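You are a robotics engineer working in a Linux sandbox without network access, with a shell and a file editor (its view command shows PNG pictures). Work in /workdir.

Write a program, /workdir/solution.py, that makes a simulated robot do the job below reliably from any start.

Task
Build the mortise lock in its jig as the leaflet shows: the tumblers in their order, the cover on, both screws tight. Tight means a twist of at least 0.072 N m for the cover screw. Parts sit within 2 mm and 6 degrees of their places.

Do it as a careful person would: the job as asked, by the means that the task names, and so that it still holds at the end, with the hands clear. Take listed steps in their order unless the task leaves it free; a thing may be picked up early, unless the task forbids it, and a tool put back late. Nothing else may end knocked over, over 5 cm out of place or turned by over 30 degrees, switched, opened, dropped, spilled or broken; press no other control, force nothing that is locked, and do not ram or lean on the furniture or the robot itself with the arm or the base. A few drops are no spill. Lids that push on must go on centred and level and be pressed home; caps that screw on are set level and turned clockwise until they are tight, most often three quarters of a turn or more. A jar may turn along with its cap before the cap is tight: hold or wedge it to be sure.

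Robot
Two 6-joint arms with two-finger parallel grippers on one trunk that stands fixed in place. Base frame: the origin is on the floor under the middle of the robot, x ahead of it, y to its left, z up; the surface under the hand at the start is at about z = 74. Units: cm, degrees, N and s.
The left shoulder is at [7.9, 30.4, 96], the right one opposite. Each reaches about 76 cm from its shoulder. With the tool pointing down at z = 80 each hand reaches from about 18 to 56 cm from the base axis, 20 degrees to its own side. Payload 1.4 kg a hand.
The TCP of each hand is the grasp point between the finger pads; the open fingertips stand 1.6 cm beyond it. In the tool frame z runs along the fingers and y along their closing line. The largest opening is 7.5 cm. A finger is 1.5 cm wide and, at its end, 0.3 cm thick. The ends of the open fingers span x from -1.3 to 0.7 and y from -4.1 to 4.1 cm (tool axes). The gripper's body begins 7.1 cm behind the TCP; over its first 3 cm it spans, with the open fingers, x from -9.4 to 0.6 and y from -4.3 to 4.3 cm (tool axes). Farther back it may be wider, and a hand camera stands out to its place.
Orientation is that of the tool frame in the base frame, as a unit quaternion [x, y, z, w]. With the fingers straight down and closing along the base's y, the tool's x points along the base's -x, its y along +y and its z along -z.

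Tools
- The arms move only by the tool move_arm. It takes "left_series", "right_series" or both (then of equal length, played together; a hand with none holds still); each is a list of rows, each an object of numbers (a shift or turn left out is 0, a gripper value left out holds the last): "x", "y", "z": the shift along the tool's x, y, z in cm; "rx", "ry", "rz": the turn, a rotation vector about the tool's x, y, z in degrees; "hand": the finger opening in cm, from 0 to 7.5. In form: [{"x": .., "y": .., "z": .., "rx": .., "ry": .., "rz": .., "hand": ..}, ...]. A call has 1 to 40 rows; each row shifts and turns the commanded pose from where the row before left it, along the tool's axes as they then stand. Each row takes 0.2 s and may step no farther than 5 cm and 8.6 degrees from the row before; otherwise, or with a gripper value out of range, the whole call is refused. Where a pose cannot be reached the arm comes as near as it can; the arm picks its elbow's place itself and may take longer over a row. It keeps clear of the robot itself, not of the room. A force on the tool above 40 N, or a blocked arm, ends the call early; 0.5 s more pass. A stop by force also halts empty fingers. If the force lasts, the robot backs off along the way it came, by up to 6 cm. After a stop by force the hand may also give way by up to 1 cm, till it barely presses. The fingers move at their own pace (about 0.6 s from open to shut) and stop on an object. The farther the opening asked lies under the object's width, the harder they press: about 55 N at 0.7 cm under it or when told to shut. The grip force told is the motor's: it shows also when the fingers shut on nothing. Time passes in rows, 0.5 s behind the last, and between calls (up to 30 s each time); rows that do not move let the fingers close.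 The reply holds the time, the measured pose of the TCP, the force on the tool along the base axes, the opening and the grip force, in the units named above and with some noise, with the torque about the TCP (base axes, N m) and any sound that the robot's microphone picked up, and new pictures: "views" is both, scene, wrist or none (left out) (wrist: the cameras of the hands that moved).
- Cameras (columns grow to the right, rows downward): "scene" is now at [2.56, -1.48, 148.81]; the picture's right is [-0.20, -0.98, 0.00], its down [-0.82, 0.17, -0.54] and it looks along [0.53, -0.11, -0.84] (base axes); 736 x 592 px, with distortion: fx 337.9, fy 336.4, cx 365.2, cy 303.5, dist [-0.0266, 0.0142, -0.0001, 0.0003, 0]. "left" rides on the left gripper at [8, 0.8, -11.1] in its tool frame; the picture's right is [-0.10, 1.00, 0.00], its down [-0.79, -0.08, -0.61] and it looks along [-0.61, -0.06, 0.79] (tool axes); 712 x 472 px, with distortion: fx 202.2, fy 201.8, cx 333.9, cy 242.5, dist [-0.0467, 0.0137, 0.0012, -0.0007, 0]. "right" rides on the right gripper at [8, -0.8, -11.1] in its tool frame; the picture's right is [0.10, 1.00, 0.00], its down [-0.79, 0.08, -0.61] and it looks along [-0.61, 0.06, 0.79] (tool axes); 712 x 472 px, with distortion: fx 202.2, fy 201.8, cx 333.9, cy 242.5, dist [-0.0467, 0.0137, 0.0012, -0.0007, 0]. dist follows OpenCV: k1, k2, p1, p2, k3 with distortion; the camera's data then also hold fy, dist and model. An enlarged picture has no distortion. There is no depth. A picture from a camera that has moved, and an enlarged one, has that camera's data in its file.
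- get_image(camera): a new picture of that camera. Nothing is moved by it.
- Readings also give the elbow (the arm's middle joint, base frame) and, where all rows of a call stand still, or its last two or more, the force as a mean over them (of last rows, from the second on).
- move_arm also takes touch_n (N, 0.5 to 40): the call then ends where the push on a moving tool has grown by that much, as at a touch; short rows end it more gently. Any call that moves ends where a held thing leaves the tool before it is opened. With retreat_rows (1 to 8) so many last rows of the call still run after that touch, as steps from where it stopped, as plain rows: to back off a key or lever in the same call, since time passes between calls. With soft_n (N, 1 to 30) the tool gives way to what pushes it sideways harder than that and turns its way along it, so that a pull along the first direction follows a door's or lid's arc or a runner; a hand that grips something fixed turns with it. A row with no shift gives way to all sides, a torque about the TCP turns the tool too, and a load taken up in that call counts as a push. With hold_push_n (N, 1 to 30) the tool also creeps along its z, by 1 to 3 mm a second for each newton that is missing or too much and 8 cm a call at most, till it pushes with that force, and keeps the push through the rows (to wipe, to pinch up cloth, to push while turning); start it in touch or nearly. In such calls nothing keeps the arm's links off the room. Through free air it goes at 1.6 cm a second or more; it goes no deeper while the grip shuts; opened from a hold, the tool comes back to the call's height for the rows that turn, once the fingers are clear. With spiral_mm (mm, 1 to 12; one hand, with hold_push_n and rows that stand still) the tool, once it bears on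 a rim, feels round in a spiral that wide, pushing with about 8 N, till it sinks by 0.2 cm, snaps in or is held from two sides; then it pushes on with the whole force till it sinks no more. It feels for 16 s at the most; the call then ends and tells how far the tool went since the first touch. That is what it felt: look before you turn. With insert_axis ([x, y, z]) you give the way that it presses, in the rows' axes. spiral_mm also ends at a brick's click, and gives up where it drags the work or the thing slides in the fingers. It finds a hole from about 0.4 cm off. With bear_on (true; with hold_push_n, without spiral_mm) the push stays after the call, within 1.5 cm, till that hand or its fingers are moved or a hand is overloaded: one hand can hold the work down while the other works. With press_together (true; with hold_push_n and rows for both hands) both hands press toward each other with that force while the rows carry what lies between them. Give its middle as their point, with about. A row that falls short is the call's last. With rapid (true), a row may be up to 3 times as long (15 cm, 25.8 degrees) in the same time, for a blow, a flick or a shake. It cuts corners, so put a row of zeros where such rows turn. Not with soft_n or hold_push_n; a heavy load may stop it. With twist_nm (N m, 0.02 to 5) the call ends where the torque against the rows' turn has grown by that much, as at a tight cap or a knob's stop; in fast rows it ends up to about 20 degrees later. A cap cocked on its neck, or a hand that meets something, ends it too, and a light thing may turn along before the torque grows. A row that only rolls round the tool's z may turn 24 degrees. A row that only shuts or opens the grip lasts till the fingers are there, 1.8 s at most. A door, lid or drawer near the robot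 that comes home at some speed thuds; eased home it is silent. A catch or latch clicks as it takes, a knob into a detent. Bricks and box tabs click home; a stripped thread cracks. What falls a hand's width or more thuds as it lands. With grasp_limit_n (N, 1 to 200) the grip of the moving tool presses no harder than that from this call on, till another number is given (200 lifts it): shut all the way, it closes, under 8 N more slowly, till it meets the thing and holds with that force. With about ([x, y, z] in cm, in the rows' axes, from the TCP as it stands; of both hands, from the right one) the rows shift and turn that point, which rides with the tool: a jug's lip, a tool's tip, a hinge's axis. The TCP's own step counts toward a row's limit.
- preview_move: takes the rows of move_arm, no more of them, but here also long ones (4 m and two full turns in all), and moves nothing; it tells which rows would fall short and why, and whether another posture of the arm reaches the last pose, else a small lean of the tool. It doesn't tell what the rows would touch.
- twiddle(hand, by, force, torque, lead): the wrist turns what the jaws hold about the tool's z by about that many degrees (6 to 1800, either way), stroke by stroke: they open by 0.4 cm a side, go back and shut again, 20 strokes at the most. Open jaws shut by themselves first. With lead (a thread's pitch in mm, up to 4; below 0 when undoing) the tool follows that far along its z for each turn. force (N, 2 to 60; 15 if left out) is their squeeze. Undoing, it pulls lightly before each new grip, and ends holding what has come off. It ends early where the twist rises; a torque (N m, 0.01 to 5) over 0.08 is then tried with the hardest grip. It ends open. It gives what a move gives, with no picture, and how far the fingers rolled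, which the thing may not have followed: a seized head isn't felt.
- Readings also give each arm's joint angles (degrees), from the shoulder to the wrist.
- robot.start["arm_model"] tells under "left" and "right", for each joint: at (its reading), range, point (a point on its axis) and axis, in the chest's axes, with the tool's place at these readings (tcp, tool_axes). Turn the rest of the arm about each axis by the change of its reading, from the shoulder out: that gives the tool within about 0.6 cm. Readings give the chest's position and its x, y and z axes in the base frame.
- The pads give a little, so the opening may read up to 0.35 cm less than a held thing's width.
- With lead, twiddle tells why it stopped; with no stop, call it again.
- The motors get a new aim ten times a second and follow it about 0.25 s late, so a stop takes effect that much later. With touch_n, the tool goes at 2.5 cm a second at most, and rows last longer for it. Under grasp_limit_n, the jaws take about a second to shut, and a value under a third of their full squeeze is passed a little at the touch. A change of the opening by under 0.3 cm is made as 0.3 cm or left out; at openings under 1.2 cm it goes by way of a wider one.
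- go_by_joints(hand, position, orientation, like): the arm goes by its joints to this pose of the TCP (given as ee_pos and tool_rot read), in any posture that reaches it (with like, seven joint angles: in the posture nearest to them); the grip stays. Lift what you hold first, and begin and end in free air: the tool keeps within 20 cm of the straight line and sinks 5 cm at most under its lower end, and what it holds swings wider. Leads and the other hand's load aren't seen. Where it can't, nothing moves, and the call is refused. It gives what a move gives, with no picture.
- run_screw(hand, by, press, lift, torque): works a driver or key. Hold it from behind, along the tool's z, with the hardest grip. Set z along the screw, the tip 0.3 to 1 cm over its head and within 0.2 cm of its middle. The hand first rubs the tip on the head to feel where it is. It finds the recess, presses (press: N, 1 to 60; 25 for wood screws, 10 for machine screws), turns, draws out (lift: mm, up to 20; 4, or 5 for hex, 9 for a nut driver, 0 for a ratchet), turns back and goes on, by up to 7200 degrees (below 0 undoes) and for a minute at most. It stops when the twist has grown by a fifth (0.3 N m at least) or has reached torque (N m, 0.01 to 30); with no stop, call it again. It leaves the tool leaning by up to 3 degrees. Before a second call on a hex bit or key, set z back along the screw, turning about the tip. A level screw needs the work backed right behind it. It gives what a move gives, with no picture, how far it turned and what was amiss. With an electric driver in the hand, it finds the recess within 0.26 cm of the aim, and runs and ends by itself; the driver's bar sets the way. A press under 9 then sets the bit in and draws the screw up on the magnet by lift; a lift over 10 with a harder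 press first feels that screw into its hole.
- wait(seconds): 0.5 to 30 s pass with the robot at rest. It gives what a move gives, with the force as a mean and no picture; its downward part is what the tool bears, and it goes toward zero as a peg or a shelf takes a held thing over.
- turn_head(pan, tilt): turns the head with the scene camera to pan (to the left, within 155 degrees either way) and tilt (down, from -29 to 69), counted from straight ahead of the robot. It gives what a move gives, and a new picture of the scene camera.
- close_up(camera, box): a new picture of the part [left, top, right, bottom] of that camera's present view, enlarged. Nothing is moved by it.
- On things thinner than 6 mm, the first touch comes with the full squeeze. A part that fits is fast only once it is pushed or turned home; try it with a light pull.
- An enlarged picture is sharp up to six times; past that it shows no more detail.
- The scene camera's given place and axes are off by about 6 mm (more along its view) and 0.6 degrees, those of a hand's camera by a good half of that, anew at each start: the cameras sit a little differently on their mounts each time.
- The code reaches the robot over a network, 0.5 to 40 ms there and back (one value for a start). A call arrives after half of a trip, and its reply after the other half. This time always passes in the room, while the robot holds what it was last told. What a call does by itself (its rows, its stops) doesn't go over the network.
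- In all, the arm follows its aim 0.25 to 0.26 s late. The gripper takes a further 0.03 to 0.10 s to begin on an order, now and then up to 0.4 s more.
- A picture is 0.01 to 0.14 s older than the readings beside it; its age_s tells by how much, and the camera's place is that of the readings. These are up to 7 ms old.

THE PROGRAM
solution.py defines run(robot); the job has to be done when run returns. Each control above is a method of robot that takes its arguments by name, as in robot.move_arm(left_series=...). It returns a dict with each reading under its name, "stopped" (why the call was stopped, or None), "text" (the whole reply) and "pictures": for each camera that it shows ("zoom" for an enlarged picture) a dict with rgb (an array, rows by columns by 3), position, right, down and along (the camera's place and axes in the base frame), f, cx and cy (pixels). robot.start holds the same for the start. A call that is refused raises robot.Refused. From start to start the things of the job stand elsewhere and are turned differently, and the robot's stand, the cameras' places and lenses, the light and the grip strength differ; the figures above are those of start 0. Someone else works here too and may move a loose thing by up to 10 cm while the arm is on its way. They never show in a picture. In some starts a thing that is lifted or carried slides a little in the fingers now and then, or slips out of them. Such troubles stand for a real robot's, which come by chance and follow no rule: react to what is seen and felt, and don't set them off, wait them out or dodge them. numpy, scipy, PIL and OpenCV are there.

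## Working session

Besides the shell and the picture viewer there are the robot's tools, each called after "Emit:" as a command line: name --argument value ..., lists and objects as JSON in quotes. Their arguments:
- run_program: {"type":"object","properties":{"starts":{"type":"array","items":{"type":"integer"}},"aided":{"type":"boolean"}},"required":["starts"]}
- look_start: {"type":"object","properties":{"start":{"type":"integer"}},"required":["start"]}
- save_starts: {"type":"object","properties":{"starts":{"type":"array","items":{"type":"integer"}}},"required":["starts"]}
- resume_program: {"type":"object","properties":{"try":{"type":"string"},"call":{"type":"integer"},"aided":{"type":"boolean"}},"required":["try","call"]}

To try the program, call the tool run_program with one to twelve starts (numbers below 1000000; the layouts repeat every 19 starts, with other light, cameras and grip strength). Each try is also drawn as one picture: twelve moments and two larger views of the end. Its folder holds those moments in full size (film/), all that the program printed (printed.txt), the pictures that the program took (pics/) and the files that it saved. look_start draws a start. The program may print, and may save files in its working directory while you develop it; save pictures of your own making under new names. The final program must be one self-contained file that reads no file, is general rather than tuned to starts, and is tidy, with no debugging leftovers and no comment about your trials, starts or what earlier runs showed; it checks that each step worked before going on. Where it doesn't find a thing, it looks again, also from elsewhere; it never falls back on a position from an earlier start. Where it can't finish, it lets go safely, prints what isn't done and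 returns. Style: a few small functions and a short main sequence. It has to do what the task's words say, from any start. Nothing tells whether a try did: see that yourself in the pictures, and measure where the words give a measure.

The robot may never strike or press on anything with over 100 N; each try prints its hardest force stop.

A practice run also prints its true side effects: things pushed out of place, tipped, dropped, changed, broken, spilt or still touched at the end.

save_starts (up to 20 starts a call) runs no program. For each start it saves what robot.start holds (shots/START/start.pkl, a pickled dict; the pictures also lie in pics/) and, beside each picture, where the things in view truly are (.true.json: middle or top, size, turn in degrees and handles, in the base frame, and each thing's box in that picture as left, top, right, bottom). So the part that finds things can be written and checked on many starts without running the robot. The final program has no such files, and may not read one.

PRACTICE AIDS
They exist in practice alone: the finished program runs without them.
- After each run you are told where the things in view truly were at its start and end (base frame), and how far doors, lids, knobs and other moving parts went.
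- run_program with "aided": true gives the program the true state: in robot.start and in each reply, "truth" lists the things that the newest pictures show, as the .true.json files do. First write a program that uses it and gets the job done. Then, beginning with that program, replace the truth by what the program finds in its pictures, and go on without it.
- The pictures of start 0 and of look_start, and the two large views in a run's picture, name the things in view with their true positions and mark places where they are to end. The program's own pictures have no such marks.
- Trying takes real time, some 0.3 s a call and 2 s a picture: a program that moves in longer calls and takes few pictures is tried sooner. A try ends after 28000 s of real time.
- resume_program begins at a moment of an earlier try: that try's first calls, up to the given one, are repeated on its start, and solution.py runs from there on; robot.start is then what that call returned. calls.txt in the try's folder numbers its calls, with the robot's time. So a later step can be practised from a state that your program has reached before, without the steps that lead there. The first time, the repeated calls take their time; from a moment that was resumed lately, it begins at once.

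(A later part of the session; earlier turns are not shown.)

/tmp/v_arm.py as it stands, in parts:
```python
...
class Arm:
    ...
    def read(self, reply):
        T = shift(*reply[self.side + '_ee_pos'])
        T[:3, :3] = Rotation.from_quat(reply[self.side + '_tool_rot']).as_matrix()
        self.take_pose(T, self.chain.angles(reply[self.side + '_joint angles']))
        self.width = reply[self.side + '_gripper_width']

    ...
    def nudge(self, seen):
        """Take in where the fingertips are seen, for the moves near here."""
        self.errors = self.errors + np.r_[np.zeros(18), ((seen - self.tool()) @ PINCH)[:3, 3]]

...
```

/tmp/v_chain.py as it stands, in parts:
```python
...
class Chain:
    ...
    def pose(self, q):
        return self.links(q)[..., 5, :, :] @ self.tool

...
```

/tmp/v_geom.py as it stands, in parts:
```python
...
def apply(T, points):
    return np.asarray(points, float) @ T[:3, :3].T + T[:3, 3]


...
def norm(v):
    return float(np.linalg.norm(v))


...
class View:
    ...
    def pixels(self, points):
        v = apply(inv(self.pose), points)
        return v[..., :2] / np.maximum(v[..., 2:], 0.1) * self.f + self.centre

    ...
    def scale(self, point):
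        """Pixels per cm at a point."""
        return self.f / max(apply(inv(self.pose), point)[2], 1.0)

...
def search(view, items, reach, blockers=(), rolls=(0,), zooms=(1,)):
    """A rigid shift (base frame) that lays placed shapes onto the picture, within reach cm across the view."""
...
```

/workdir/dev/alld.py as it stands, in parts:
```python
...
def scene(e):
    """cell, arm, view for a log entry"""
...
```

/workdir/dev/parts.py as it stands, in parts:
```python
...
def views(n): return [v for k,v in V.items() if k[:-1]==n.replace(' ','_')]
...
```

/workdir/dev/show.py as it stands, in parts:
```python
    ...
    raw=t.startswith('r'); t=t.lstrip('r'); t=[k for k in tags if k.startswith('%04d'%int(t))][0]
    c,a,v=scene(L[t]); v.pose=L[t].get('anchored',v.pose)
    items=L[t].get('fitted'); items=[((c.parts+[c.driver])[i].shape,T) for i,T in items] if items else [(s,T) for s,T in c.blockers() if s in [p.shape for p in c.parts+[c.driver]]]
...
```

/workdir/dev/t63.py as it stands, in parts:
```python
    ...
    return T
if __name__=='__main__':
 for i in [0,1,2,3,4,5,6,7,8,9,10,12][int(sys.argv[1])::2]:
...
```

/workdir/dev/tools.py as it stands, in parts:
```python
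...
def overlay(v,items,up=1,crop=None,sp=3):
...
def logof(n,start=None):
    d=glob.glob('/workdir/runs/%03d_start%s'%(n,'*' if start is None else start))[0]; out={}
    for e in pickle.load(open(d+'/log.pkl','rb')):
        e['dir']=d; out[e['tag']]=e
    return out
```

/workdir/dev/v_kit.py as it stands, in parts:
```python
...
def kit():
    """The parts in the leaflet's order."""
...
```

```bash
cd /workdir/dev; tail -5 ../runs/069_start154/printed.txt; tail -3 ../runs/069_start154/calls.txt | cut -c1-200; ./lg 069_start154 "^left_\|^right_\|^right j\|^chest\|^head\| lock [01]\|noted\|post_obs\|refine\|BLOCKED\|settle\|grip 0\|seated" | sed -n '/===== motor/,$p' | cut -c1-200
```

```text
Setback: the fingers did not close on the motor
Setback: the motor is not where it was
Setback: the motor is not where it was
Setback: the motor is not where it was
Setback: the motor is not where it was
313 1068.7 s close_up
314 1079.0 s close_up
315 1079.1 s close_up
93 ===== motor
93 choose_move motor left w 1.8 pick h-27 t1 place h-80 t0 e108
95 guesses ['1.73', '1.10', '0.90', '0.81', '0.72']
95 spot motor True [35.44 19.69 74.88] yaw 154 down [-.01 . -1. ]
95 TRUE @95 [35.6, 19.4, 74.7] yaw 64.0 tilt 0
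95 choose_move motor left w 1.8 pick h-26 t-1 place h-80 t0 e108
99 at grasp [.11 -.07 .04]
107 grip 2.73 2.72 .0
108 choose_move motor right w 1.8 pick h100 t36 place h0 t36 e79
111 guesses ['1.50', '0.95', '0.90', '0.82', '0.72']
111 spot motor True [35.78 12.4 75.04] yaw 100 down [-.02 .01 -1. ]
111 TRUE @111 [36.2, 11.9, 74.7] yaw 10.0 tilt 0
111 choose_move motor right w 1.8 pick h100 t37 place h0 t36 e79
115 at grasp [-.17 .04 -.06]
119 DROP seat motor [52.17 -2.41 78.64] lock [55.33 -5.04 75.06]
120 grip 3.2 3.2 .1
120 deliver:2277 < shift_part:2061 < fit_part:2076 < persist:2099 Blocked('let fall')
125 rummaged [8.93] [9.4 8.27 8.29] [.62 .43 .26]
125 spot motor True [52.93 -3.19 76.35] yaw 91 down [.32 .95 .05]
125 TRUE @125 [53.2, -3.2, 76.3] yaw -103.0 tilt 90
125 choose_move motor left w 2.8 pick h-18 t45 place h98 t-35 e95
130 rummaged [] [6.7 7.51 7.46] [.37 .36 .45]
130 spot motor False
130 TRUE @130 [53.2, -3.2, 76.3] yaw -103.0 tilt 90
132 rummaged [] [-1.51 .94 . ] [.72 .77 . ]
132 spot motor False
132 TRUE @132 [53.2, -3.2, 76.3] yaw -103.0 tilt 90
132 approach:1612 < shift_part:2057 < fit_part:2076 < persist:2099 Setback('the motor is not where it was')
145 stock motor 1.03
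145 choose_move motor left w 1.8 pick h-0 t-19 place h20 t45 e136
147 guesses ['0.66', '0.66', '0.63', '0.63', '0.61']
147 spot motor False
147 TRUE @147 [53.2, -3.2, 76.3] yaw -103.0 tilt 90
148 guesses ['1.08', '1.07', '1.01', '0.97', '0.95']
148 spot motor True [44.13 24.89 75.64] yaw -95 down [-.99 -.07 -.08]
148 TRUE @148 [53.2, -3.2, 76.3] yaw -103.0 tilt 90
148 choose_move motor left w 1.8 pick h88 t-25 place h16 t46 e137
150 guesses ['0.62', '0.59', '0.58', '0.58', '0.58']
150 spot motor False
150 TRUE @150 [53.2, -3.2, 76.3] yaw -103.0 tilt 90
151 guesses ['1.09', '1.08', '1.04', '0.97', '0.83']
151 spot motor True [44.1 24.83 75.57] yaw 57 down [-1. -.08 .01]
151 TRUE @151 [53.2, -3.2, 76.3] yaw -103.0 tilt 90
151 choose_move motor left w 1.8 pick h-119 t-31 place h16 t46 e137
154 guesses ['0.84', '0.73', '0.72', '0.62', '0.55']
154 spot motor False
154 TRUE @154 [53.2, -3.2, 76.3] yaw -103.0 tilt 90
155 guesses ['1.07', '1.04', '1.03', '1.01', '0.94']
155 spot motor True [44.44 24.55 75.76] yaw 62 down [-1. .07 -.04]
155 TRUE @155 [53.2, -3.2, 76.3] yaw -103.0 tilt 90
162 at grasp [.01 .05 .02]
164 grip 2.8 2.8 .1
165 grasp:1645 < shift_part:2060 < fit_part:2076 < persist:2099 Setback('the fingers did not close on the motor')
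165 choose_move motor left w 1.8 pick h58 t46 place h104 t-28 e87
167 guesses ['0.52', '0.45', '0.44', '0.43', '0.42']
167 spot motor False
167 TRUE @167 [53.2, -3.2, 76.3] yaw -103.0 tilt 90
168 guesses ['0.90', '0.77', '0.90', '0.89', '0.84']
168 spot motor False
168 TRUE @168 [53.2, -3.2, 76.3] yaw -103.0 tilt 90
168 approach:1612 < shift_part:2057 < fit_part:2076 < persist:2099 Setback('the motor is not where it was')
184 rummaged [] [9.98 9.59 9.5 ] [.53 .49 .6 ]
184 spot motor False
184 TRUE @184 [53.2, -3.2, 76.3] yaw -103.0 tilt 90
186 guesses ['0.80', '0.79', '0.78', '0.77', '0.73']
186 spot motor False
186 TRUE @186 [53.2, -3.2, 76.3] yaw -103.0 tilt 90
188 guesses ['0.89', '0.88', '0.83', '0.83', '0.81']
188 spot motor False
188 TRUE @188 [53.2, -3.2, 76.3] yaw -103.0 tilt 90
191 guesses ['0.88', '0.85', '0.85', '0.82', '0.82']
191 spot motor False
191 TRUE @191 [53.2, -3.2, 76.3] yaw -103.0 tilt 90
194 guesses ['0.78', '0.76', '0.69', '0.68', '0.68']
194 spot motor False
194 TRUE @194 [53.2, -3.2, 76.3] yaw -103.0 tilt 90
196 guesses ['0.75', '0.71', '0.68', '0.67', '0.67']
196 spot motor False
196 TRUE @196 [53.2, -3.2, 76.3] yaw -103.0 tilt 90
198 guesses ['0.93', '0.92', '0.91', '0.87', '0.83']
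198 spot motor False
198 TRUE @198 [53.2, -3.2, 76.3] yaw -103.0 tilt 90
200 guesses ['0.71', '0.66', '0.63', '0.59', '0.57']
200 spot motor False
200 TRUE @200 [53.2, -3.2, 76.3] yaw -103.0 tilt 90
202 guesses ['0.92', '0.82', '0.82', '0.81', '0.77']
202 spot motor False
202 TRUE @202 [53.2, -3.2, 76.3] yaw -103.0 tilt 90
204 guesses ['1.04', '1.00', '0.93', '0.84', '0.84']
204 spot motor True [31.58 -7.46 75.09] yaw 99 down [-.04 -.95 .32]
204 TRUE @204 [53.2, -3.2, 76.3] yaw -103.0 tilt 90
204 choose_move motor left w 2.8 pick h-174 t-11 place h39 t-11 e87
207 guesses ['0.95', '0.91', '0.90', '0.88', '0.83']
207 spot motor False
207 TRUE @207 [53.2, -3.2, 76.3] yaw -103.0 tilt 90
208 guesses ['1.07', '1.06', '1.03', '1.01', '0.95']
208 spot motor True [32.01 -4.51 75.43] yaw -1 down [.98 .03 .2 ]
208 TRUE @208 [53.2, -3.2, 76.3] yaw -103.0 tilt 90
208 choose_move motor right w 1.16 pick h90 t4 place h30 t4 e141
212 guesses ['1.01', '0.88', '0.85', '0.72', '0.68']
212 spot motor True [31.5 -7.11 75.47] yaw 92 down [-.04 -.98 .18]
212 TRUE @212 [53.2, -3.2, 76.3] yaw -103.0 tilt 90
212 choose_move motor left w 2.8 pick h-1 t7 place h-40 t7 e126
215 guesses ['0.60', '0.48', '0.47', '0.47', '0.47']
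215 spot motor False
215 TRUE @215 [53.2, -3.2, 76.3] yaw -103.0 tilt 90
216 guesses ['0.72', '0.71', '0.70', '0.69', '0.68']
216 spot motor False
216 TRUE @216 [53.2, -3.2, 76.3] yaw -103.0 tilt 90
216 approach:1612 < shift_part:2057 < fit_part:2076 < persist:2099 Setback('the motor is not where it was')
233 rummaged [] [9.45 9.13 8.8 ] [.55 .46 .5 ]
233 spot motor False
233 TRUE @233 [53.2, -3.2, 76.3] yaw -103.0 tilt 90
236 guesses ['0.80', '0.79', '0.77', '0.75', '0.73']
236 spot motor False
236 TRUE @236 [53.2, -3.2, 76.3] yaw -103.0 tilt 90
238 guesses ['0.88', '0.83', '0.82', '0.79', '0.78']
238 spot motor False
238 TRUE @238 [53.2, -3.2, 76.3] yaw -103.0 tilt 90
240 guesses ['0.89', '0.87', '0.86', '0.85', '0.84']
240 spot motor False
240 TRUE @240 [53.2, -3.2, 76.3] yaw -103.0 tilt 90
243 guesses ['0.76', '0.76', '0.70', '0.69', '0.69']
243 spot motor False
243 TRUE @243 [53.2, -3.2, 76.3] yaw -103.0 tilt 90
245 guesses ['0.81', '0.76', '0.72', '0.69', '0.68']
245 spot motor False
245 TRUE @245 [53.2, -3.2, 76.3] yaw -103.0 tilt 90
247 guesses ['0.92', '0.87', '0.87', '0.81', '0.75']
247 spot motor False
247 TRUE @247 [53.2, -3.2, 76.3] yaw -103.0 tilt 90
249 guesses ['0.74', '0.69', '0.65', '0.62', '0.62']
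249 spot motor False
249 TRUE @249 [53.2, -3.2, 76.3] yaw -103.0 tilt 90
251 guesses []
251 spot motor False
251 TRUE @251 [53.2, -3.2, 76.3] yaw -103.0 tilt 90
253 guesses ['1.01', '1.00', '0.68', '0.98', '0.68']
253 spot motor True [31.89 -7.23 75.07] yaw 95 down [-.01 -.94 .33]
253 TRUE @253 [53.2, -3.2, 76.3] yaw -103.0 tilt 90
253 choose_move motor right w 2.8 pick h4 t11 place h140 t11 e67
255 guesses ['0.73', '0.69', '0.62', '0.61', '0.59']
255 spot motor False
255 TRUE @255 [53.2, -3.2, 76.3] yaw -103.0 tilt 90
256 guesses ['0.84', '0.76', '0.75', '0.75', '0.74']
256 spot motor False
256 TRUE @256 [53.2, -3.2, 76.3] yaw -103.0 tilt 90
256 approach:1612 < shift_part:2057 < fit_part:2076 < persist:2099 Setback('the motor is not where it was')
269 stock spring 1.40
273 rummaged [] [10.07 9.95 8.62] [.55 .51 .56]
273 spot motor False
273 TRUE @273 [53.2, -3.2, 76.3] yaw -103.0 tilt 90
275 guesses ['0.95', '0.92', '0.85', '0.79', '0.74']
275 spot motor False
275 TRUE @275 [53.2, -3.2, 76.3] yaw -103.0 tilt 90
277 guesses ['0.91', '0.86', '0.80', '0.79', '0.79']
277 spot motor False
277 TRUE @277 [53.2, -3.2, 76.3] yaw -103.0 tilt 90
280 guesses ['0.88', '0.84', '0.82', '0.81', '0.81']
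280 spot motor False
280 TRUE @280 [53.2, -3.2, 76.3] yaw -103.0 tilt 90
283 guesses ['0.75', '0.70', '0.68', '0.68', '0.68']
283 spot motor False
283 TRUE @283 [53.2, -3.2, 76.3] yaw -103.0 tilt 90
285 guesses ['0.72', '0.69', '0.69', '0.68', '0.68']
285 spot motor False
285 TRUE @285 [53.2, -3.2, 76.3] yaw -103.0 tilt 90
287 guesses ['1.03', '0.99', '0.94', '0.90', '0.89']
287 spot motor True [29.5 48.49 75.2 ] yaw -3 down [.05 1. -.02]
287 TRUE @287 [53.2, -3.2, 76.3] yaw -103.0 tilt 90
287 choose_move motor left w 2.8 pick h84 t-29 place h23 t46 e125
289 guesses ['0.65', '0.60', '0.60', '0.60', '0.59']
289 spot motor False
289 TRUE @289 [53.2, -3.2, 76.3] yaw -103.0 tilt 90
290 guesses ['0.88', '0.81', '0.80', '0.78', '0.77']
290 spot motor False
290 TRUE @290 [53.2, -3.2, 76.3] yaw -103.0 tilt 90
290 approach:1612 < shift_part:2057 < fit_part:2076 < persist:2099 Setback('the motor is not where it was')
307 rummaged [9.13] [10.54 9.6 9.86] [.49 .73 .79]
307 spot motor True [52.93 -3.21 76.35] yaw 95 down [.38 .92 .04]
307 TRUE @307 [53.2, -3.2, 76.3] yaw -103.0 tilt 90
307 choose_move motor left w 2.8 pick h-19 t51 place h122 t-29 e107
313 rummaged [] [8.88 8.51 7.31] [.43 .41 .46]
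313 spot motor False
313 TRUE @313 [53.2, -3.2, 76.3] yaw -103.0 tilt 90
```

```bash
cd /workdir/dev; cat > dr.py <<'E'
#!/usr/bin/env python3
import re,sys,glob,numpy as np
pat=sys.argv[1]; only=sys.argv[2] if len(sys.argv)>2 else ''; W=int(sys.argv[3]) if len(sys.argv)>3 else 260
for d in sorted(glob.glob('/workdir/runs/'+pat)):
    t=open(d+'/log.txt').read()
    for sec in t.split('===== ')[1:]:
        name=sec.split('\n')[0]
        if not re.search(only,name) or not re.search('DROP|Setback|Blocked',sec): continue
        out=[]; lastT=None; L=sec.split('\n'); c=[int(x) for x in re.findall(r'^\[(\d+) ',sec,re.M)]
        for i,l in enumerate(L):
            n=l[1:].split(' ')[0]
            if 'DROP' in l: out.append('D'+l.split('DROP ')[1][0]+'@'+n)
            m=re.search(r'spot .* (True|False)(.*)',l)
            if m and i+1<len(L):
                T=[(np.array(eval(a)),b,c_) for a,b,c_ in re.findall(r'(\[[^\]]*,[^\]]*\]) yaw (\S+) tilt (\S+)',L[i+1])]
                lock='L' if any('rummaged' in x for x in L[max(0,i-8):i]) else 'b'
                if m[1]=='True' and T:
                    p=np.array(m[2].split('[')[1].split(']')[0].split(),float); k=np.argmin([np.linalg.norm(p-x[0]) for x in T]); e=np.linalg.norm(p-T[k][0]); s='%s%.1f'%(lock,e)
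                else: k=0; s=lock+'-'
                if T and len(T)==1 and (lastT is None or np.abs(lastT-T[k][0]).max()>.5): s='(%s y%.0f t%s)'%(','.join('%.0f'%x for x in T[k][0]),float(T[k][1]),T[k][2])+s; lastT=T[k][0]
                out.append(s)
            if 'choose_move' in l and 'None' in l: out.append('n')
            if 'at grasp' in l: out.append('G')
            if 'noted True' in l: out.append('OK')
            m=re.search(r"(Setback|Blocked)\('(.*)'\)",l)
            if m and 'let fall' not in l: out.append('!'+''.join(w[0] for w in m[2].replace('the '+name,'').split()[:6])+('F' if 'FAILED' in l else ''))
        s=' '.join(out); s=re.sub(r'(\S+ )\1+',lambda m:'%sx%d '%(m[1].strip(),len(m[0])//len(m[1])),s)
        print(d[-3:],name[:8],'%d-%d'%(c[0],c[-1]),s[:W])
E
chmod +x dr.py; ./dr.py '069*'
```

```text
154 motor 93-315 (36,19,75 y64 t0)b0.4 G (36,12,75 y10 t0)b0.7 G Ds@119 (53,-3,76 y-103 t90)L0.3 L-x2 !inwiw L- b29.5 b- b29.5 b- b29.1 G !tfdnco b-x2 !inwiw L-x3 b-x6 b22.1 b- b21.2 b22.1 b-x2 !inwiw L-x3 b-x6 b21.7 b-x2 !inwiw L-x3 b-x3 b56.9 b-x2 !inwiw L0.3 L-
156 switch 47-149 (32,-32,75 y-131 t0)b0.7 G Ds@57 (49,-11,76 y90 t102)L0.5 n L0.4 L0.5 n L0.5 G n (34,-48,74 y43 t90)b0.8x2 G (34,-51,75 y-159 t0)b0.9x2 G OK
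156 motor 149-419 (41,-16,75 y140 t0)b0.7 G (37,-51,75 y-30 t0)b0.9 G Ds@180 (48,-3,76 y-90 t28)L0.5 n L0.5 n L-x2 !inwiw L- b- !inwiw b-x2 !inwiw b-x2 !inwiw L0.5 L-x2 !inwiw L- b- !inwiw L0.5 L-x2 !inwiw L0.5 L-x2 !inwiw L0.5 L-x2 !inwiw L0.5 L-x2 !inwiw L0.5 L-x2 !inwiw !inw
156 latch 419-511 (37,40,75 y39 t0)b1.2 b1.0 G Ds@432 (48,0,76 y0 t90)L0.4x2 G (34,-51,75 y27 t0)b0.9 G (37,-54,75 y151 t0)b0.9 G OK
156 spring 511-565 (48,20,75 y-90 t9)b0.8 G Dw@521 (50,17,75 y-89 t9)b0.8 G OK (54,1,76 y-89 t27)b0.3
156 cam 613-834 (49,24,75 y163 t0)b0.8 G Ds@624 (50,-7,76 y-100 t90)L0.5x4 !tlacrt L0.5 L0.6 G (40,45,75 y-34 t180)b1.3 b1.2 G (48,41,75 y-168 t90)b1.0 b1.4 G !tfdnco b0.9 G (50,44,75 y96 t0)b1.1 G OK
156 rocker 834-905 (35,-18,75 y54 t0)b0.8 G Dw@846 (36,-20,75 y-94 t90)b0.8 G (49,-51,75 y162 t0)b1.9 b0.7 G OK
156 deadbolt 905-981 (54,-31,75 y2 t0)b0.5 G (37,-54,75 y-69 t0)b1.0 G Dw@931 (48,-36,75 y-79 t0)b0.7 G OK
156 brass tu 981-1363 (41,-34,75 y-89 t0)b0.4 G Ds@992 (51,-11,76 y96 t151)L0.5 n L0.5 nx4 !cbr L0.5 n L0.5 n !cbr L0.5 n L0.5x2 G !tfdnco L-x2 !inwiw L0.3x2 n !cbr L0.3x2 G !tfdnco (51,-11,76 y93 t165)L0.4 n !cbr L-x3 b-x16 !intbs L-x3 b-x16 !intbs L-x3 b-x16 !intbs L-x3 b-x16 !in
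156 black tu 1363-1693 (41,-40,75 y-89 t0)b0.7 G Ds@1375 (51,-8,76 y-90 t0)L0.5 n L1.5 L-x2 !inwiw L0.5 n L0.6 nx4 !cbr L0.5x2 G !tfdnco (52,-7,75 y-105 t8)L0.4 n !cbr L0.4 n L0.4 L-x2 !inwiw L0.4 L-x2 !inwiw L0.4 n L0.4 n !cbr L0.4 n L0.4 n !cbr L0.4 L-x2 !inwiw L-x3 b-x16 !intbs L
156 steel tu 1693-1900 (41,-29,75 y-89 t0)b0.5 G Dw@1704 (47,-21,74 y-83 t0)b0.3 G (51,-10,76 y-91 t14)L- !dnsr L- b- !inwiw b-x2 !inwiw b-x2 !inwiw b-x2 !inwiw b-x2 !inwiw b-x2 !inwiw b-x2 !inwiw b-x2 !inwiw b- b34.0 G !tfdnco b- b34.3 b-x2 !inwiw !inwiwF
156 cover 1900-1955 (35,0,76 y-94 t0)b0.8 G Dw@1912 (38,-0,76 y-92 t6)b0.7 G OK (51,-5,78 y-90 t2)b0.3
156 right sc 2037-2331 b0.3 G Ds@2049 L-x2 L47.4 b- b56.5 b-x2 !inwiw L- L41.9 b- b27.0 b-x2 !inwiw L- L45.9 b-x2 !inwiw L7.7 n L7.7 n L-x2 !inwiw L- L43.1 b-x2 !inwiw L-x2 b37.7 b- b24.5 b-x2 !inwiw L- L46.9 b- b52.1 b-x2 !inwiw L- L50.2 b-x2 !inwiw L- L45.3 b- b50.4 b-x2 !inwiw L-
157 switch 48-736 (47,-58,75 y-104 t0)b0.6 G Ds@61 (49,-18,76 y-91 t52)L-x4 b-x16 !intbs L-x3 b-x16 !intbs L-x3 b-x16 !intbs L-x3 b-x16 !intbs L-x3 b-x16 !intbs L-x3 b-x16 !intbs L-x3 b-x16 !intbs L-x3 b-x16 !intbs L-x3 b-x16 !intbs L-x3 b-x16 !intbs L-x3 b-x16 !intbs !intbsF
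157 motor 736-831 (31,6,75 y-39 t0)b0.8 G Dw@746 (30,6,75 y-40 t180)b0.6 b0.8 G (47,41,75 y-170 t90)b1.1 G (47,35,75 y1 t0)b1.0 b1.1 G OK
157 spring 888-1584 (48,15,75 y-90 t9)b1.2 G Ds@900 (54,-7,76 y129 t134)L0.6x2 G !sbitf L0.6 G !sbitf (54,-6,76 y128 t124)L0.6 G !sbitf L0.6 G !sbitf L0.6 G !sbitf L0.6 G !sbitf L0.6 G !tfdnco L0.7 G !dngi (32,-24,75 y148 t134)b0.6 G (42,-57,75 y150 t113)b1.0 G !dngi b1.3 b0.2 b1
157 end 1584-1584 !tracrtx11 !tracrt
162 motor 81-199 (56,19,75 y118 t13)b0.2 G (36,-27,75 y-11 t0)b0.3 G Dw@108 (40,-26,75 y-131 t163)b0.5 b0.4 G (36,-54,75 y110 t90)b0.7 G (36,-54,75 y21 t0)b0.7 b0.8 G (40,-56,75 y-90 t0)b0.9 G OK
162 latch 199-267 (50,38,75 y105 t4)b0.3 G (42,45,75 y-70 t0)b0.2 G Ds@224 (53,1,76 y-91 t0)L0.4x2 G OK
162 cam 350-446 (64,27,75 y-13 t0)b0.4 G Ds@362 (54,-9,76 y155 t180)L0.4x2 G (36,-56,75 y-32 t90)b1.1 b1.3 G (36,-53,75 y-54 t0)b0.8 b1.0 G OK
162 deadbolt 493-506 (37,-48,75 y-99 t4)b0.8 G Ds@501 OK (54,-10,76 y-90 t0)L0.5
162 brass tu 506-571 (44,-34,75 y-103 t0)b0.7x2 G (40,-57,74 y-70 t0)b0.7 G Ds@536 (54,-10,76 y-99 t14)L0.4x2 G OK
162 black tu 571-809 (43,-40,75 y-103 t0)b0.7 G Ds@579 (56,-8,76 y-82 t25)L0.4 n L0.4 nx4 !cbr L12.9 n L- b- !inwiw L11.7 n L- b- !inwiw L12.7 L- b- !inwiw L11.6 n L- b- !inwiw L12.3 n L- b- !inwiw L11.9 L- b- !inwiw L13.0 L- b- !inwiw L14.8 n L- b- !inwiw L13.0 L- b- !inwiw L12.9
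162 steel tu 809-1063 (46,-29,75 y-103 t0)b0.6 G Dw@817 (50,-25,74 y94 t165)b0.6 G (56,-10,76 y89 t165)L0.5 !dnsr n L- L13.0 nx4 !cbr b-x2 !inwiw L11.8 L- b16.7 b-x2 !inwiw L12.2 n L- b- !inwiw L11.7 L- b- !inwiw L12.3 L- b- !inwiw L10.6 L- b- !inwiw L10.5 L- b- !inwiw L12.1 n L- b
162 left scr 1100-1269 b0.7 G b0.4 G Ds@1132 L0.4 L-x2 !inwiw (58,-38,75 y9 t109)L- b1.0 G (56,-24,74 y-123 t80)b0.8 G (37,10,74 y-83 t80)b0.5 G OK
162 right sc 1284-1523 (52,3,77 y153 t0)b- b52.5 b-x2 !inwiw b-x2 b35.9 b- b23.0 b-x2 !inwiw b56.7 b- b66.8 b- b69.8 b- b69.6 b- b69.4 b- b68.8 b- b72.2 G !tfdnco b- b68.6 b-x2 !inwiw b63.6 b-x2 !inwiw b68.3 b-x2 !inwiw b- b41.8 b- b29.0 b-x2 !inwiw b-x2 b33.0 b-x2 !inwiw b58.6 b- b
164 switch 44-130 (29,-33,75 y-110 t0)b1.3 G Ds@55 (50,-15,76 y-111 t90)L1.2x2 G (44,-55,74 y-120 t90)b1.6 G (39,-61,75 y58 t0)b1.9 G OK
164 motor 130-226 (55,26,75 y100 t15)b0.7 b0.9 G (45,37,75 y10 t0)b0.9 G !tfdnco b1.0 G Dw@169 (50,28,76 y-39 t90)b0.8 G (36,42,75 y-25 t0)b0.9x2 G OK
164 spring 254-269 (48,16,75 y-91 t10)b0.7 G Ds@264 OK (54,-4,76 y-90 t11)b1.2
164 follower 269-328 (66,-0,75 y-33 t0)b1.1 G Dw@281 (59,2,75 y-44 t0)b1.3 G OK
164 cam 328-442 (60,35,75 y116 t0)b0.7 G (32,2,75 y-171 t0)b0.9 G Ds@356 (47,-11,76 y-95 t90)L1.3x2 G !trawss (40,-63,75 y-47 t90)b1.4 G (48,-58,75 y-25 t0)b1.9 b1.6 G OK
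164 rocker 442-503 (50,21,75 y-143 t0)b0.9 G (36,4,75 y-10 t0)b0.6 G Ds@470 (54,-9,76 y-99 t0)L1.3x2 G OK
164 deadbolt 503-555 (50,-28,75 y115 t0)b1.5 G Ds@516 (48,-14,77 y-91 t36)L1.3x2 G OK
164 brass tu 555-1161 (39,-36,75 y-90 t0)b1.5 G Ds@567 (51,-17,76 y100 t119)L1.2 n L1.6 nx4 !cbr L-x3 b-x16 !intbs L-x3 b-x16 !intbs L-x3 b-x16 !intbs L-x3 b-x16 !intbs L-x3 b-x16 !intbs L-x3 b-x16 !intbs L-x3 b-x16 !intbs L-x3 b-x16 !intbs L-x3 b-x16 !intbs L-x3 b-x16 !intbs !intb
164 black tu 1161-1354 (39,-42,75 y-90 t0)b1.3 G Ds@1171 (50,-15,77 y-90 t16)L1.3 n L1.3 L1.4 G !trawss !initf (36,3,74 y-88 t0)b0.9 G !tracrtx2 !trawss (51,-14,76 y-122 t0)L1.3x2 G (33,-62,74 y150 t0)b1.6 G OK
164 steel tu 1354-1597 (39,-31,75 y-90 t0)b1.2 G Ds@1362 (51,-15,76 y-92 t0)L-x2 b- !inwiw L10.2 n L- b- !inwiw L10.2 n L- b- !inwiw b-x2 !inwiw L10.2 n L- b- !inwiw L10.2 n L- b- !inwiw L10.8 n L- b- !inwiw L10.2 n L- b- !inwiw L9.8 n L- b- !inwiw L10.8 n L- b- !inwiw L9.7 n L- b- 
164 cover 1597-1649 (37,-18,76 y98 t5)b1.1 G Ds@1606 (50,-10,78 y-90 t3)b1.0 b0.3 G !tfdnco (51,-10,78 y-90 t0)b0.9 G OK
164 left scr 1662-1748 b1.4 G Ds@1675 L1.3 L-x2 !inwiw L1.6 G b1.7 G OK
164 right sc 1763-2012 b66.2 b-x2 !inwiw b50.3 b- b42.7 b- b32.3 b-x2 !inwiw b- b29.1 b-x2 !inwiw b47.0 b- b36.8 b-x2 !inwiw b49.5 b- b42.9 b- b31.1 b- b42.3 b-x2 !inwiw b59.7 b- b69.7 b-x2 !inwiw b51.4 b- b47.7 b- b53.7 b- b46.9 b- b45.7 n b- b47.2 G !tfdnco b-x2 !inwiw b46.4 b- b5
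166 motor 75-267 (34,3,75 y52 t0)b1.4 G Ds@87 (48,-8,76 y-89 t18)L-x2 b- !inwiw L-x3 b-x5 b36.4 b37.1x2 G !tfdnco b36.8 G !tfdnco b-x2 !inwiw L-x2 b43.4 b-x2 !inwiw L-x2 b43.5 b-x2 !inwiw L1.3x2 G OK
166 latch 267-331 (50,6,75 y-108 t12)b1.3 G Dw@280 (51,9,75 y-41 t0)L- b1.4 G OK
166 follower 358-378 (51,34,75 y-64 t0)b1.4 G Ds@372 OK (51,-7,76 y-89 t0)L1.2
166 cam 378-463 (42,18,75 y-129 t0)b1.6 G Dw@389 (48,-2,76 y146 t152)L1.3 L1.2 G (39,39,75 y-150 t90)b1.9 G (40,34,75 y14 t0)b1.6 b1.5 G OK
166 rocker 463-558 (40,13,75 y113 t0)b1.5 G (33,-65,75 y-89 t0)b1.8 G Dw@492 (40,-59,76 y-90 t0)L-x3 b- b74.9 b-x2 !inwiw L-x3 b52.2 !tlafnfx10 !tlafnfF
166 deadbolt 558-643 (39,-58,75 y64 t0)b1.5 G !tfdnco b1.7 G Ds@585 (48,-14,77 y-80 t39)L1.5x3 G !tfdnco (47,-14,76 y-87 t14)L1.2 L1.3 G OK
166 brass tu 643-716 (40,-34,75 y-97 t0)b1.3 G Dw@655 (46,-27,75 y-93 t0)b1.1 G (36,-52,74 y-111 t0)b1.4 G OK
166 black tu 716-759 (39,-40,75 y-97 t0)b1.3 G Ds@727 (51,-17,76 y93 t122)L1.2 n L1.1 nx4 !cbr !trafnfx10 !trafnfF !trafnfx12 !trafnf
166 end 760-771 !trafnfx11 !trafnf
```

```bash
cd /workdir/dev; cat > ds.py <<'E'
from alld import *
import alld,re
alld.say=lambda *a: None
np.set_printoptions(precision=2,suppress=True,linewidth=200)
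CASE_AT={154:(55.3,-5),156:(50.5,-5),157:(50.35,-10),162:(55.5,-5),164:(50.5,-10),166:(50.4,-10)}
NAMES=[p.name for p in kit()]
def dataset():
    out=[]
    for s in CASE_AT:
        t=open('/workdir/runs/069_start%d/log.txt'%s).read().split('\n'); name=None
        for i,l in enumerate(t):
            if '=====' in l: name=l.split('===== ')[1]
            if 'rummaged' in l:
                tags=list(dict.fromkeys(re.findall(r' lock (\d+[lr]) ',' '.join(t[max(0,i-14):i]))))
                tags=[[x for x in tags if x[-1]==c][-1] for c in 'lr' if any(x[-1]==c for x in tags)]; tags.sort()
                tr=next((x for x in t[i:i+8] if 'TRUE' in x),None)
                if tr is None or len(tags)<2: continue
                T=[(np.array(eval(a)),float(b),float(c)) for a,b,c in re.findall(r'(\[[^\]]*,[^\]]*\]) yaw (\S+) tilt (\S+)',tr)]
                out.append(dict(s=s,name=name,tags=tags,truth=T,got=any('spot' in x and 'True' in x for x in t[i:i+6])))
    return out
LOGS={}
def setup(d):
    L=LOGS.setdefault(d['s'],None) or logof(69,str(d['s'])); LOGS[d['s']]=L; views=[]; errs={}
    for t in d['tags']:
        c,a,v=scene(L[t]); v.pose=L[t]['anchored']; views.append(v); a.nudge(v.pose@inv(a.eye)); errs[a.side]=a.errors
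    for a in c.arms: a.errors=errs[a.side]
    p=c.parts[NAMES.index(d['name'])]; point=L[t]['point']; reach=L[d['tags'][0]]['radius']-p.shape.radius
    true=[(x-[*CASE_AT[d['s']],75.05],y,tl) for x,y,tl in d['truth']]
    true=sorted([(apply(c.lock,x),y,tl) for x,y,tl in true],key=lambda f:norm(f[0]-point))
    return c,p,views,point,reach,true
if __name__=='__main__':
    D=dataset(); print(len(D)); last=None
    for k,d in enumerate(D):
        key=(d['s'],d['name'])
        if key!=last: print('\n',*key,end=': '); last=key
        print('%d:%s%s'%(k,d['tags'][0][:4].lstrip('0'),'+' if d['got'] else '-'),end=' ')
E
python3 ds.py; cat show.py | head -30
```

```text
213

 154 motor: 0:124+ 1:129- 2:131- 3:183- 4:232- 5:272- 6:306+ 7:312- 
 156 switch: 8:62+ 9:67+ 10:71+ 11:77+ 
 156 motor: 12:186+ 13:192+ 14:198- 15:200- 16:263+ 17:269- 18:271- 19:304+ 20:310- 21:312- 22:330+ 23:336- 24:338- 25:356+ 26:362- 27:364- 28:382+ 29:388- 30:390- 31:408+ 32:414- 33:416- 
 156 latch: 34:437+ 35:442+ 
 156 cam: 36:629+ 37:633+ 38:638+ 39:643+ 40:649+ 41:654+ 
 156 brass tumbler: 42:996+ 43:1001+ 44:1020+ 45:1024+ 46:1043+ 47:1046+ 48:1050+ 49:1062- 50:1064- 51:1082+ 52:1086+ 53:1104+ 54:1108+ 55:1120+ 56:1138- 57:1198- 58:1258- 59:1318- 
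 156 black tumbler: 60:1380+ 61:1385+ 62:1389- 63:1391- 64:1409+ 65:1414+ 66:1433+ 67:1436+ 68:1451+ 69:1469+ 70:1472+ 71:1476- 72:1478- 73:1496+ 74:1499- 75:1501- 76:1519+ 77:1522+ 78:1541+ 79:1544+ 80:1563+ 81:1566- 82:1569- 83:1587- 84:1647- 
 156 steel tumbler: 85:1747- 
 156 right screw: 86:2054- 87:2072- 88:2098- 89:2125- 90:2148+ 91:2151+ 92:2155- 93:2157- 94:2175- 95:2198- 96:2227- 97:2253- 98:2276- 99:2302- 
 157 switch: 100:66- 101:84- 102:145- 103:206- 104:267- 105:327- 106:387- 107:448- 108:509- 109:569- 110:630- 111:691- 
 157 spring: 112:905+ 113:910+ 114:962+ 115:1007+ 116:1052+ 117:1093+ 118:1137+ 119:1181+ 120:1191+ 
 162 latch: 121:229+ 122:233+ 
 162 cam: 123:367+ 124:372+ 
 162 deadbolt: 125:505+ 
 162 brass tumbler: 126:540+ 127:543+ 
 162 black tumbler: 128:583+ 129:586+ 130:604+ 131:626+ 132:648+ 133:670+ 134:692+ 135:714+ 136:736+ 137:758+ 138:780+ 139:802+ 
 162 steel tumbler: 140:862+ 141:867- 142:869+ 143:903+ 144:927+ 145:949+ 146:970+ 147:992+ 148:1013+ 149:1034+ 150:1056+ 
 162 left screw: 151:1138+ 152:1144- 153:1146- 
 164 switch: 154:60+ 155:65+ 
 164 cam: 156:361+ 157:365+ 
 164 rocker: 158:475+ 159:480+ 
 164 deadbolt: 160:521+ 161:526+ 
 164 brass tumbler: 162:572+ 163:577+ 164:596- 165:654- 166:712- 167:770- 168:828- 169:886- 170:944- 171:1002- 172:1060- 173:1118- 
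 164 black tumbler: 174:1176+ 175:1181+ 176:1184+ 177:1298+ 178:1304+ 
 164 steel tumbler: 179:1366- 180:1399+ 181:1421+ 182:1458+ 183:1480+ 184:1502+ 185:1524+ 186:1546+ 187:1568+ 188:1590+ 
 164 left screw: 189:1680+ 190:1685- 191:1688- 
 164 right screw: 192:1947- 193:1950- 
 166 motor: 194:92- 195:124- 196:185- 197:209- 198:233+ 199:238+ 
 166 latch: 200:285- 
 166 follower: 201:377+ 
 166 cam: 202:394+ 203:399+ 
 166 rocker: 204:510- 205:540- 
 166 deadbolt: 206:590+ 207:594+ 208:597+ 209:613+ 210:618+ 
 166 black tumbler: 211:731+ 212:735+ #!/usr/bin/env python3
"""show.py run[:start] cols tags... : pictures with the state's overlay (r: raw)"""
from alld import *
n,_,s=sys.argv[1].partition(':'); L=logof(int(n),s or None); cols=int(sys.argv[2]); ims=[]; tags=list(L)
for t in sys.argv[3:]:
    raw=t.startswith('r'); t=t.lstrip('r'); t=[k for k in tags if k.startswith('%04d'%int(t))][0]
    c,a,v=scene(L[t]); v.pose=L[t].get('anchored',v.pose)
    items=L[t].get('fitted'); items=[((c.parts+[c.driver])[i].shape,T) for i,T in items] if items else [(s,T) for s,T in c.blockers() if s in [p.shape for p in c.parts+[c.driver]]]
    im=v.rgb[...,::-1].copy() if raw else overlay(v,items+([(LOCK,c.lock)] if 'anchored' in L[t] and os.environ.get('LOCK') else []),sp=4)
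    im=cv2.resize(im,(712,472),interpolation=cv2.INTER_AREA); cv2.putText(im,t,(5,20),0,.7,(0,255,255),2); ims.append(im)
while len(ims)%cols: ims.append(ims[0]*0)
im=np.vstack([np.hstack(ims[k:k+cols]) for k in range(0,len(ims),cols)]); f=min(1,float(os.environ.get('W',1500))/im.shape[1])
cv2.imwrite('/tmp/a.png',cv2.resize(im,None,fx=f,fy=f,interpolation=cv2.INTER_AREA))
```

```bash
cd /workdir/dev; cat > sv.py <<'E'
from ds import *
def crop(v,x,r=3.5,size=250,items=()):
    im=overlay(v,items,sp=4) if items else v.rgb[...,::-1]; u=v.pixels(x); k=size/2/(r*v.scale(x))
    return cv2.warpAffine(im,np.array([[k,0,size/2-k*u[0]],[0,k,size/2-k*u[1]]]),(size,size),flags=cv2.INTER_AREA)
def sheet(ims,cols=6):
    while len(ims)%cols: ims.append(ims[0]*0)
    cv2.imwrite('/tmp/a.png',np.vstack([np.hstack(ims[k:k+cols]) for k in range(0,len(ims),cols)]))
if __name__=='__main__':
    D=dataset(); ims=[]
    for k in map(int,sys.argv[1:]):
        c,p,views,point,reach,true=setup(D[k])
        for v in views:
            im=crop(v,true[0][0],p.shape.radius+1.2); cv2.putText(im,'%d %s r%.0f'%(k,p.name[:6],reach),(3,14),0,.5,(0,255,255),1); ims.append(im)
    sheet(ims)
E
python3 sv.py 0 1 14 100 101 194 179 85 128 42 162 152
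```

```text
Traceback (most recent call last):
  File "/workdir/dev/sv.py", line 11, in <module>
    c,p,views,point,reach,true=setup(D[k])
                               ~~~~~^^^^^^
  File "/workdir/dev/ds.py", line 25, in setup
    c,a,v=scene(L[t]); v.pose=L[t]['anchored']; views.append(v); a.nudge(v.pose@inv(a.eye)); errs[a.side]=a.errors
                ~^^^
KeyError: '0124r'
```

View /tmp/a.png

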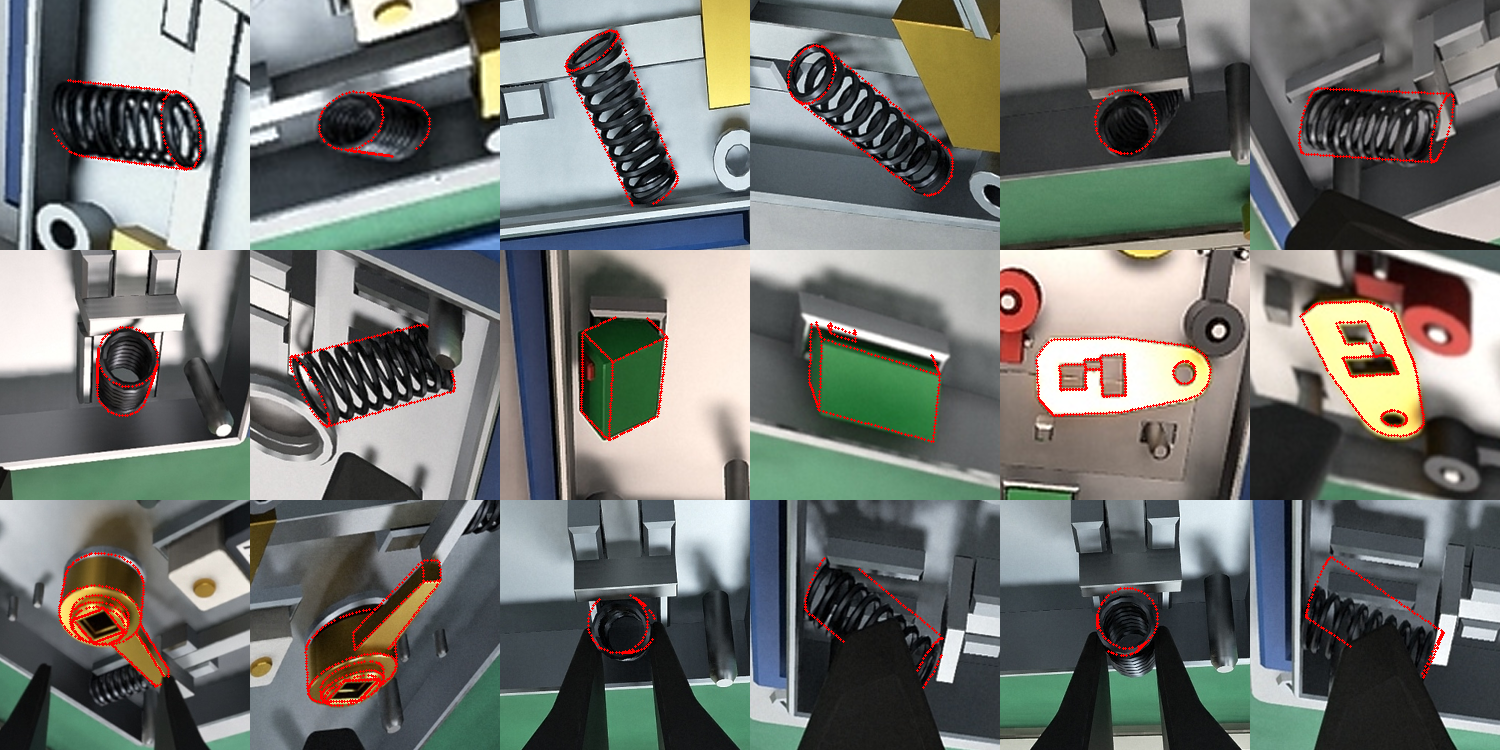

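```bash
cd /workdir/dev; python3 sv.py 12 14 100 101 194 179 85 128 42 162 152 190
```

```text
(no output)
```

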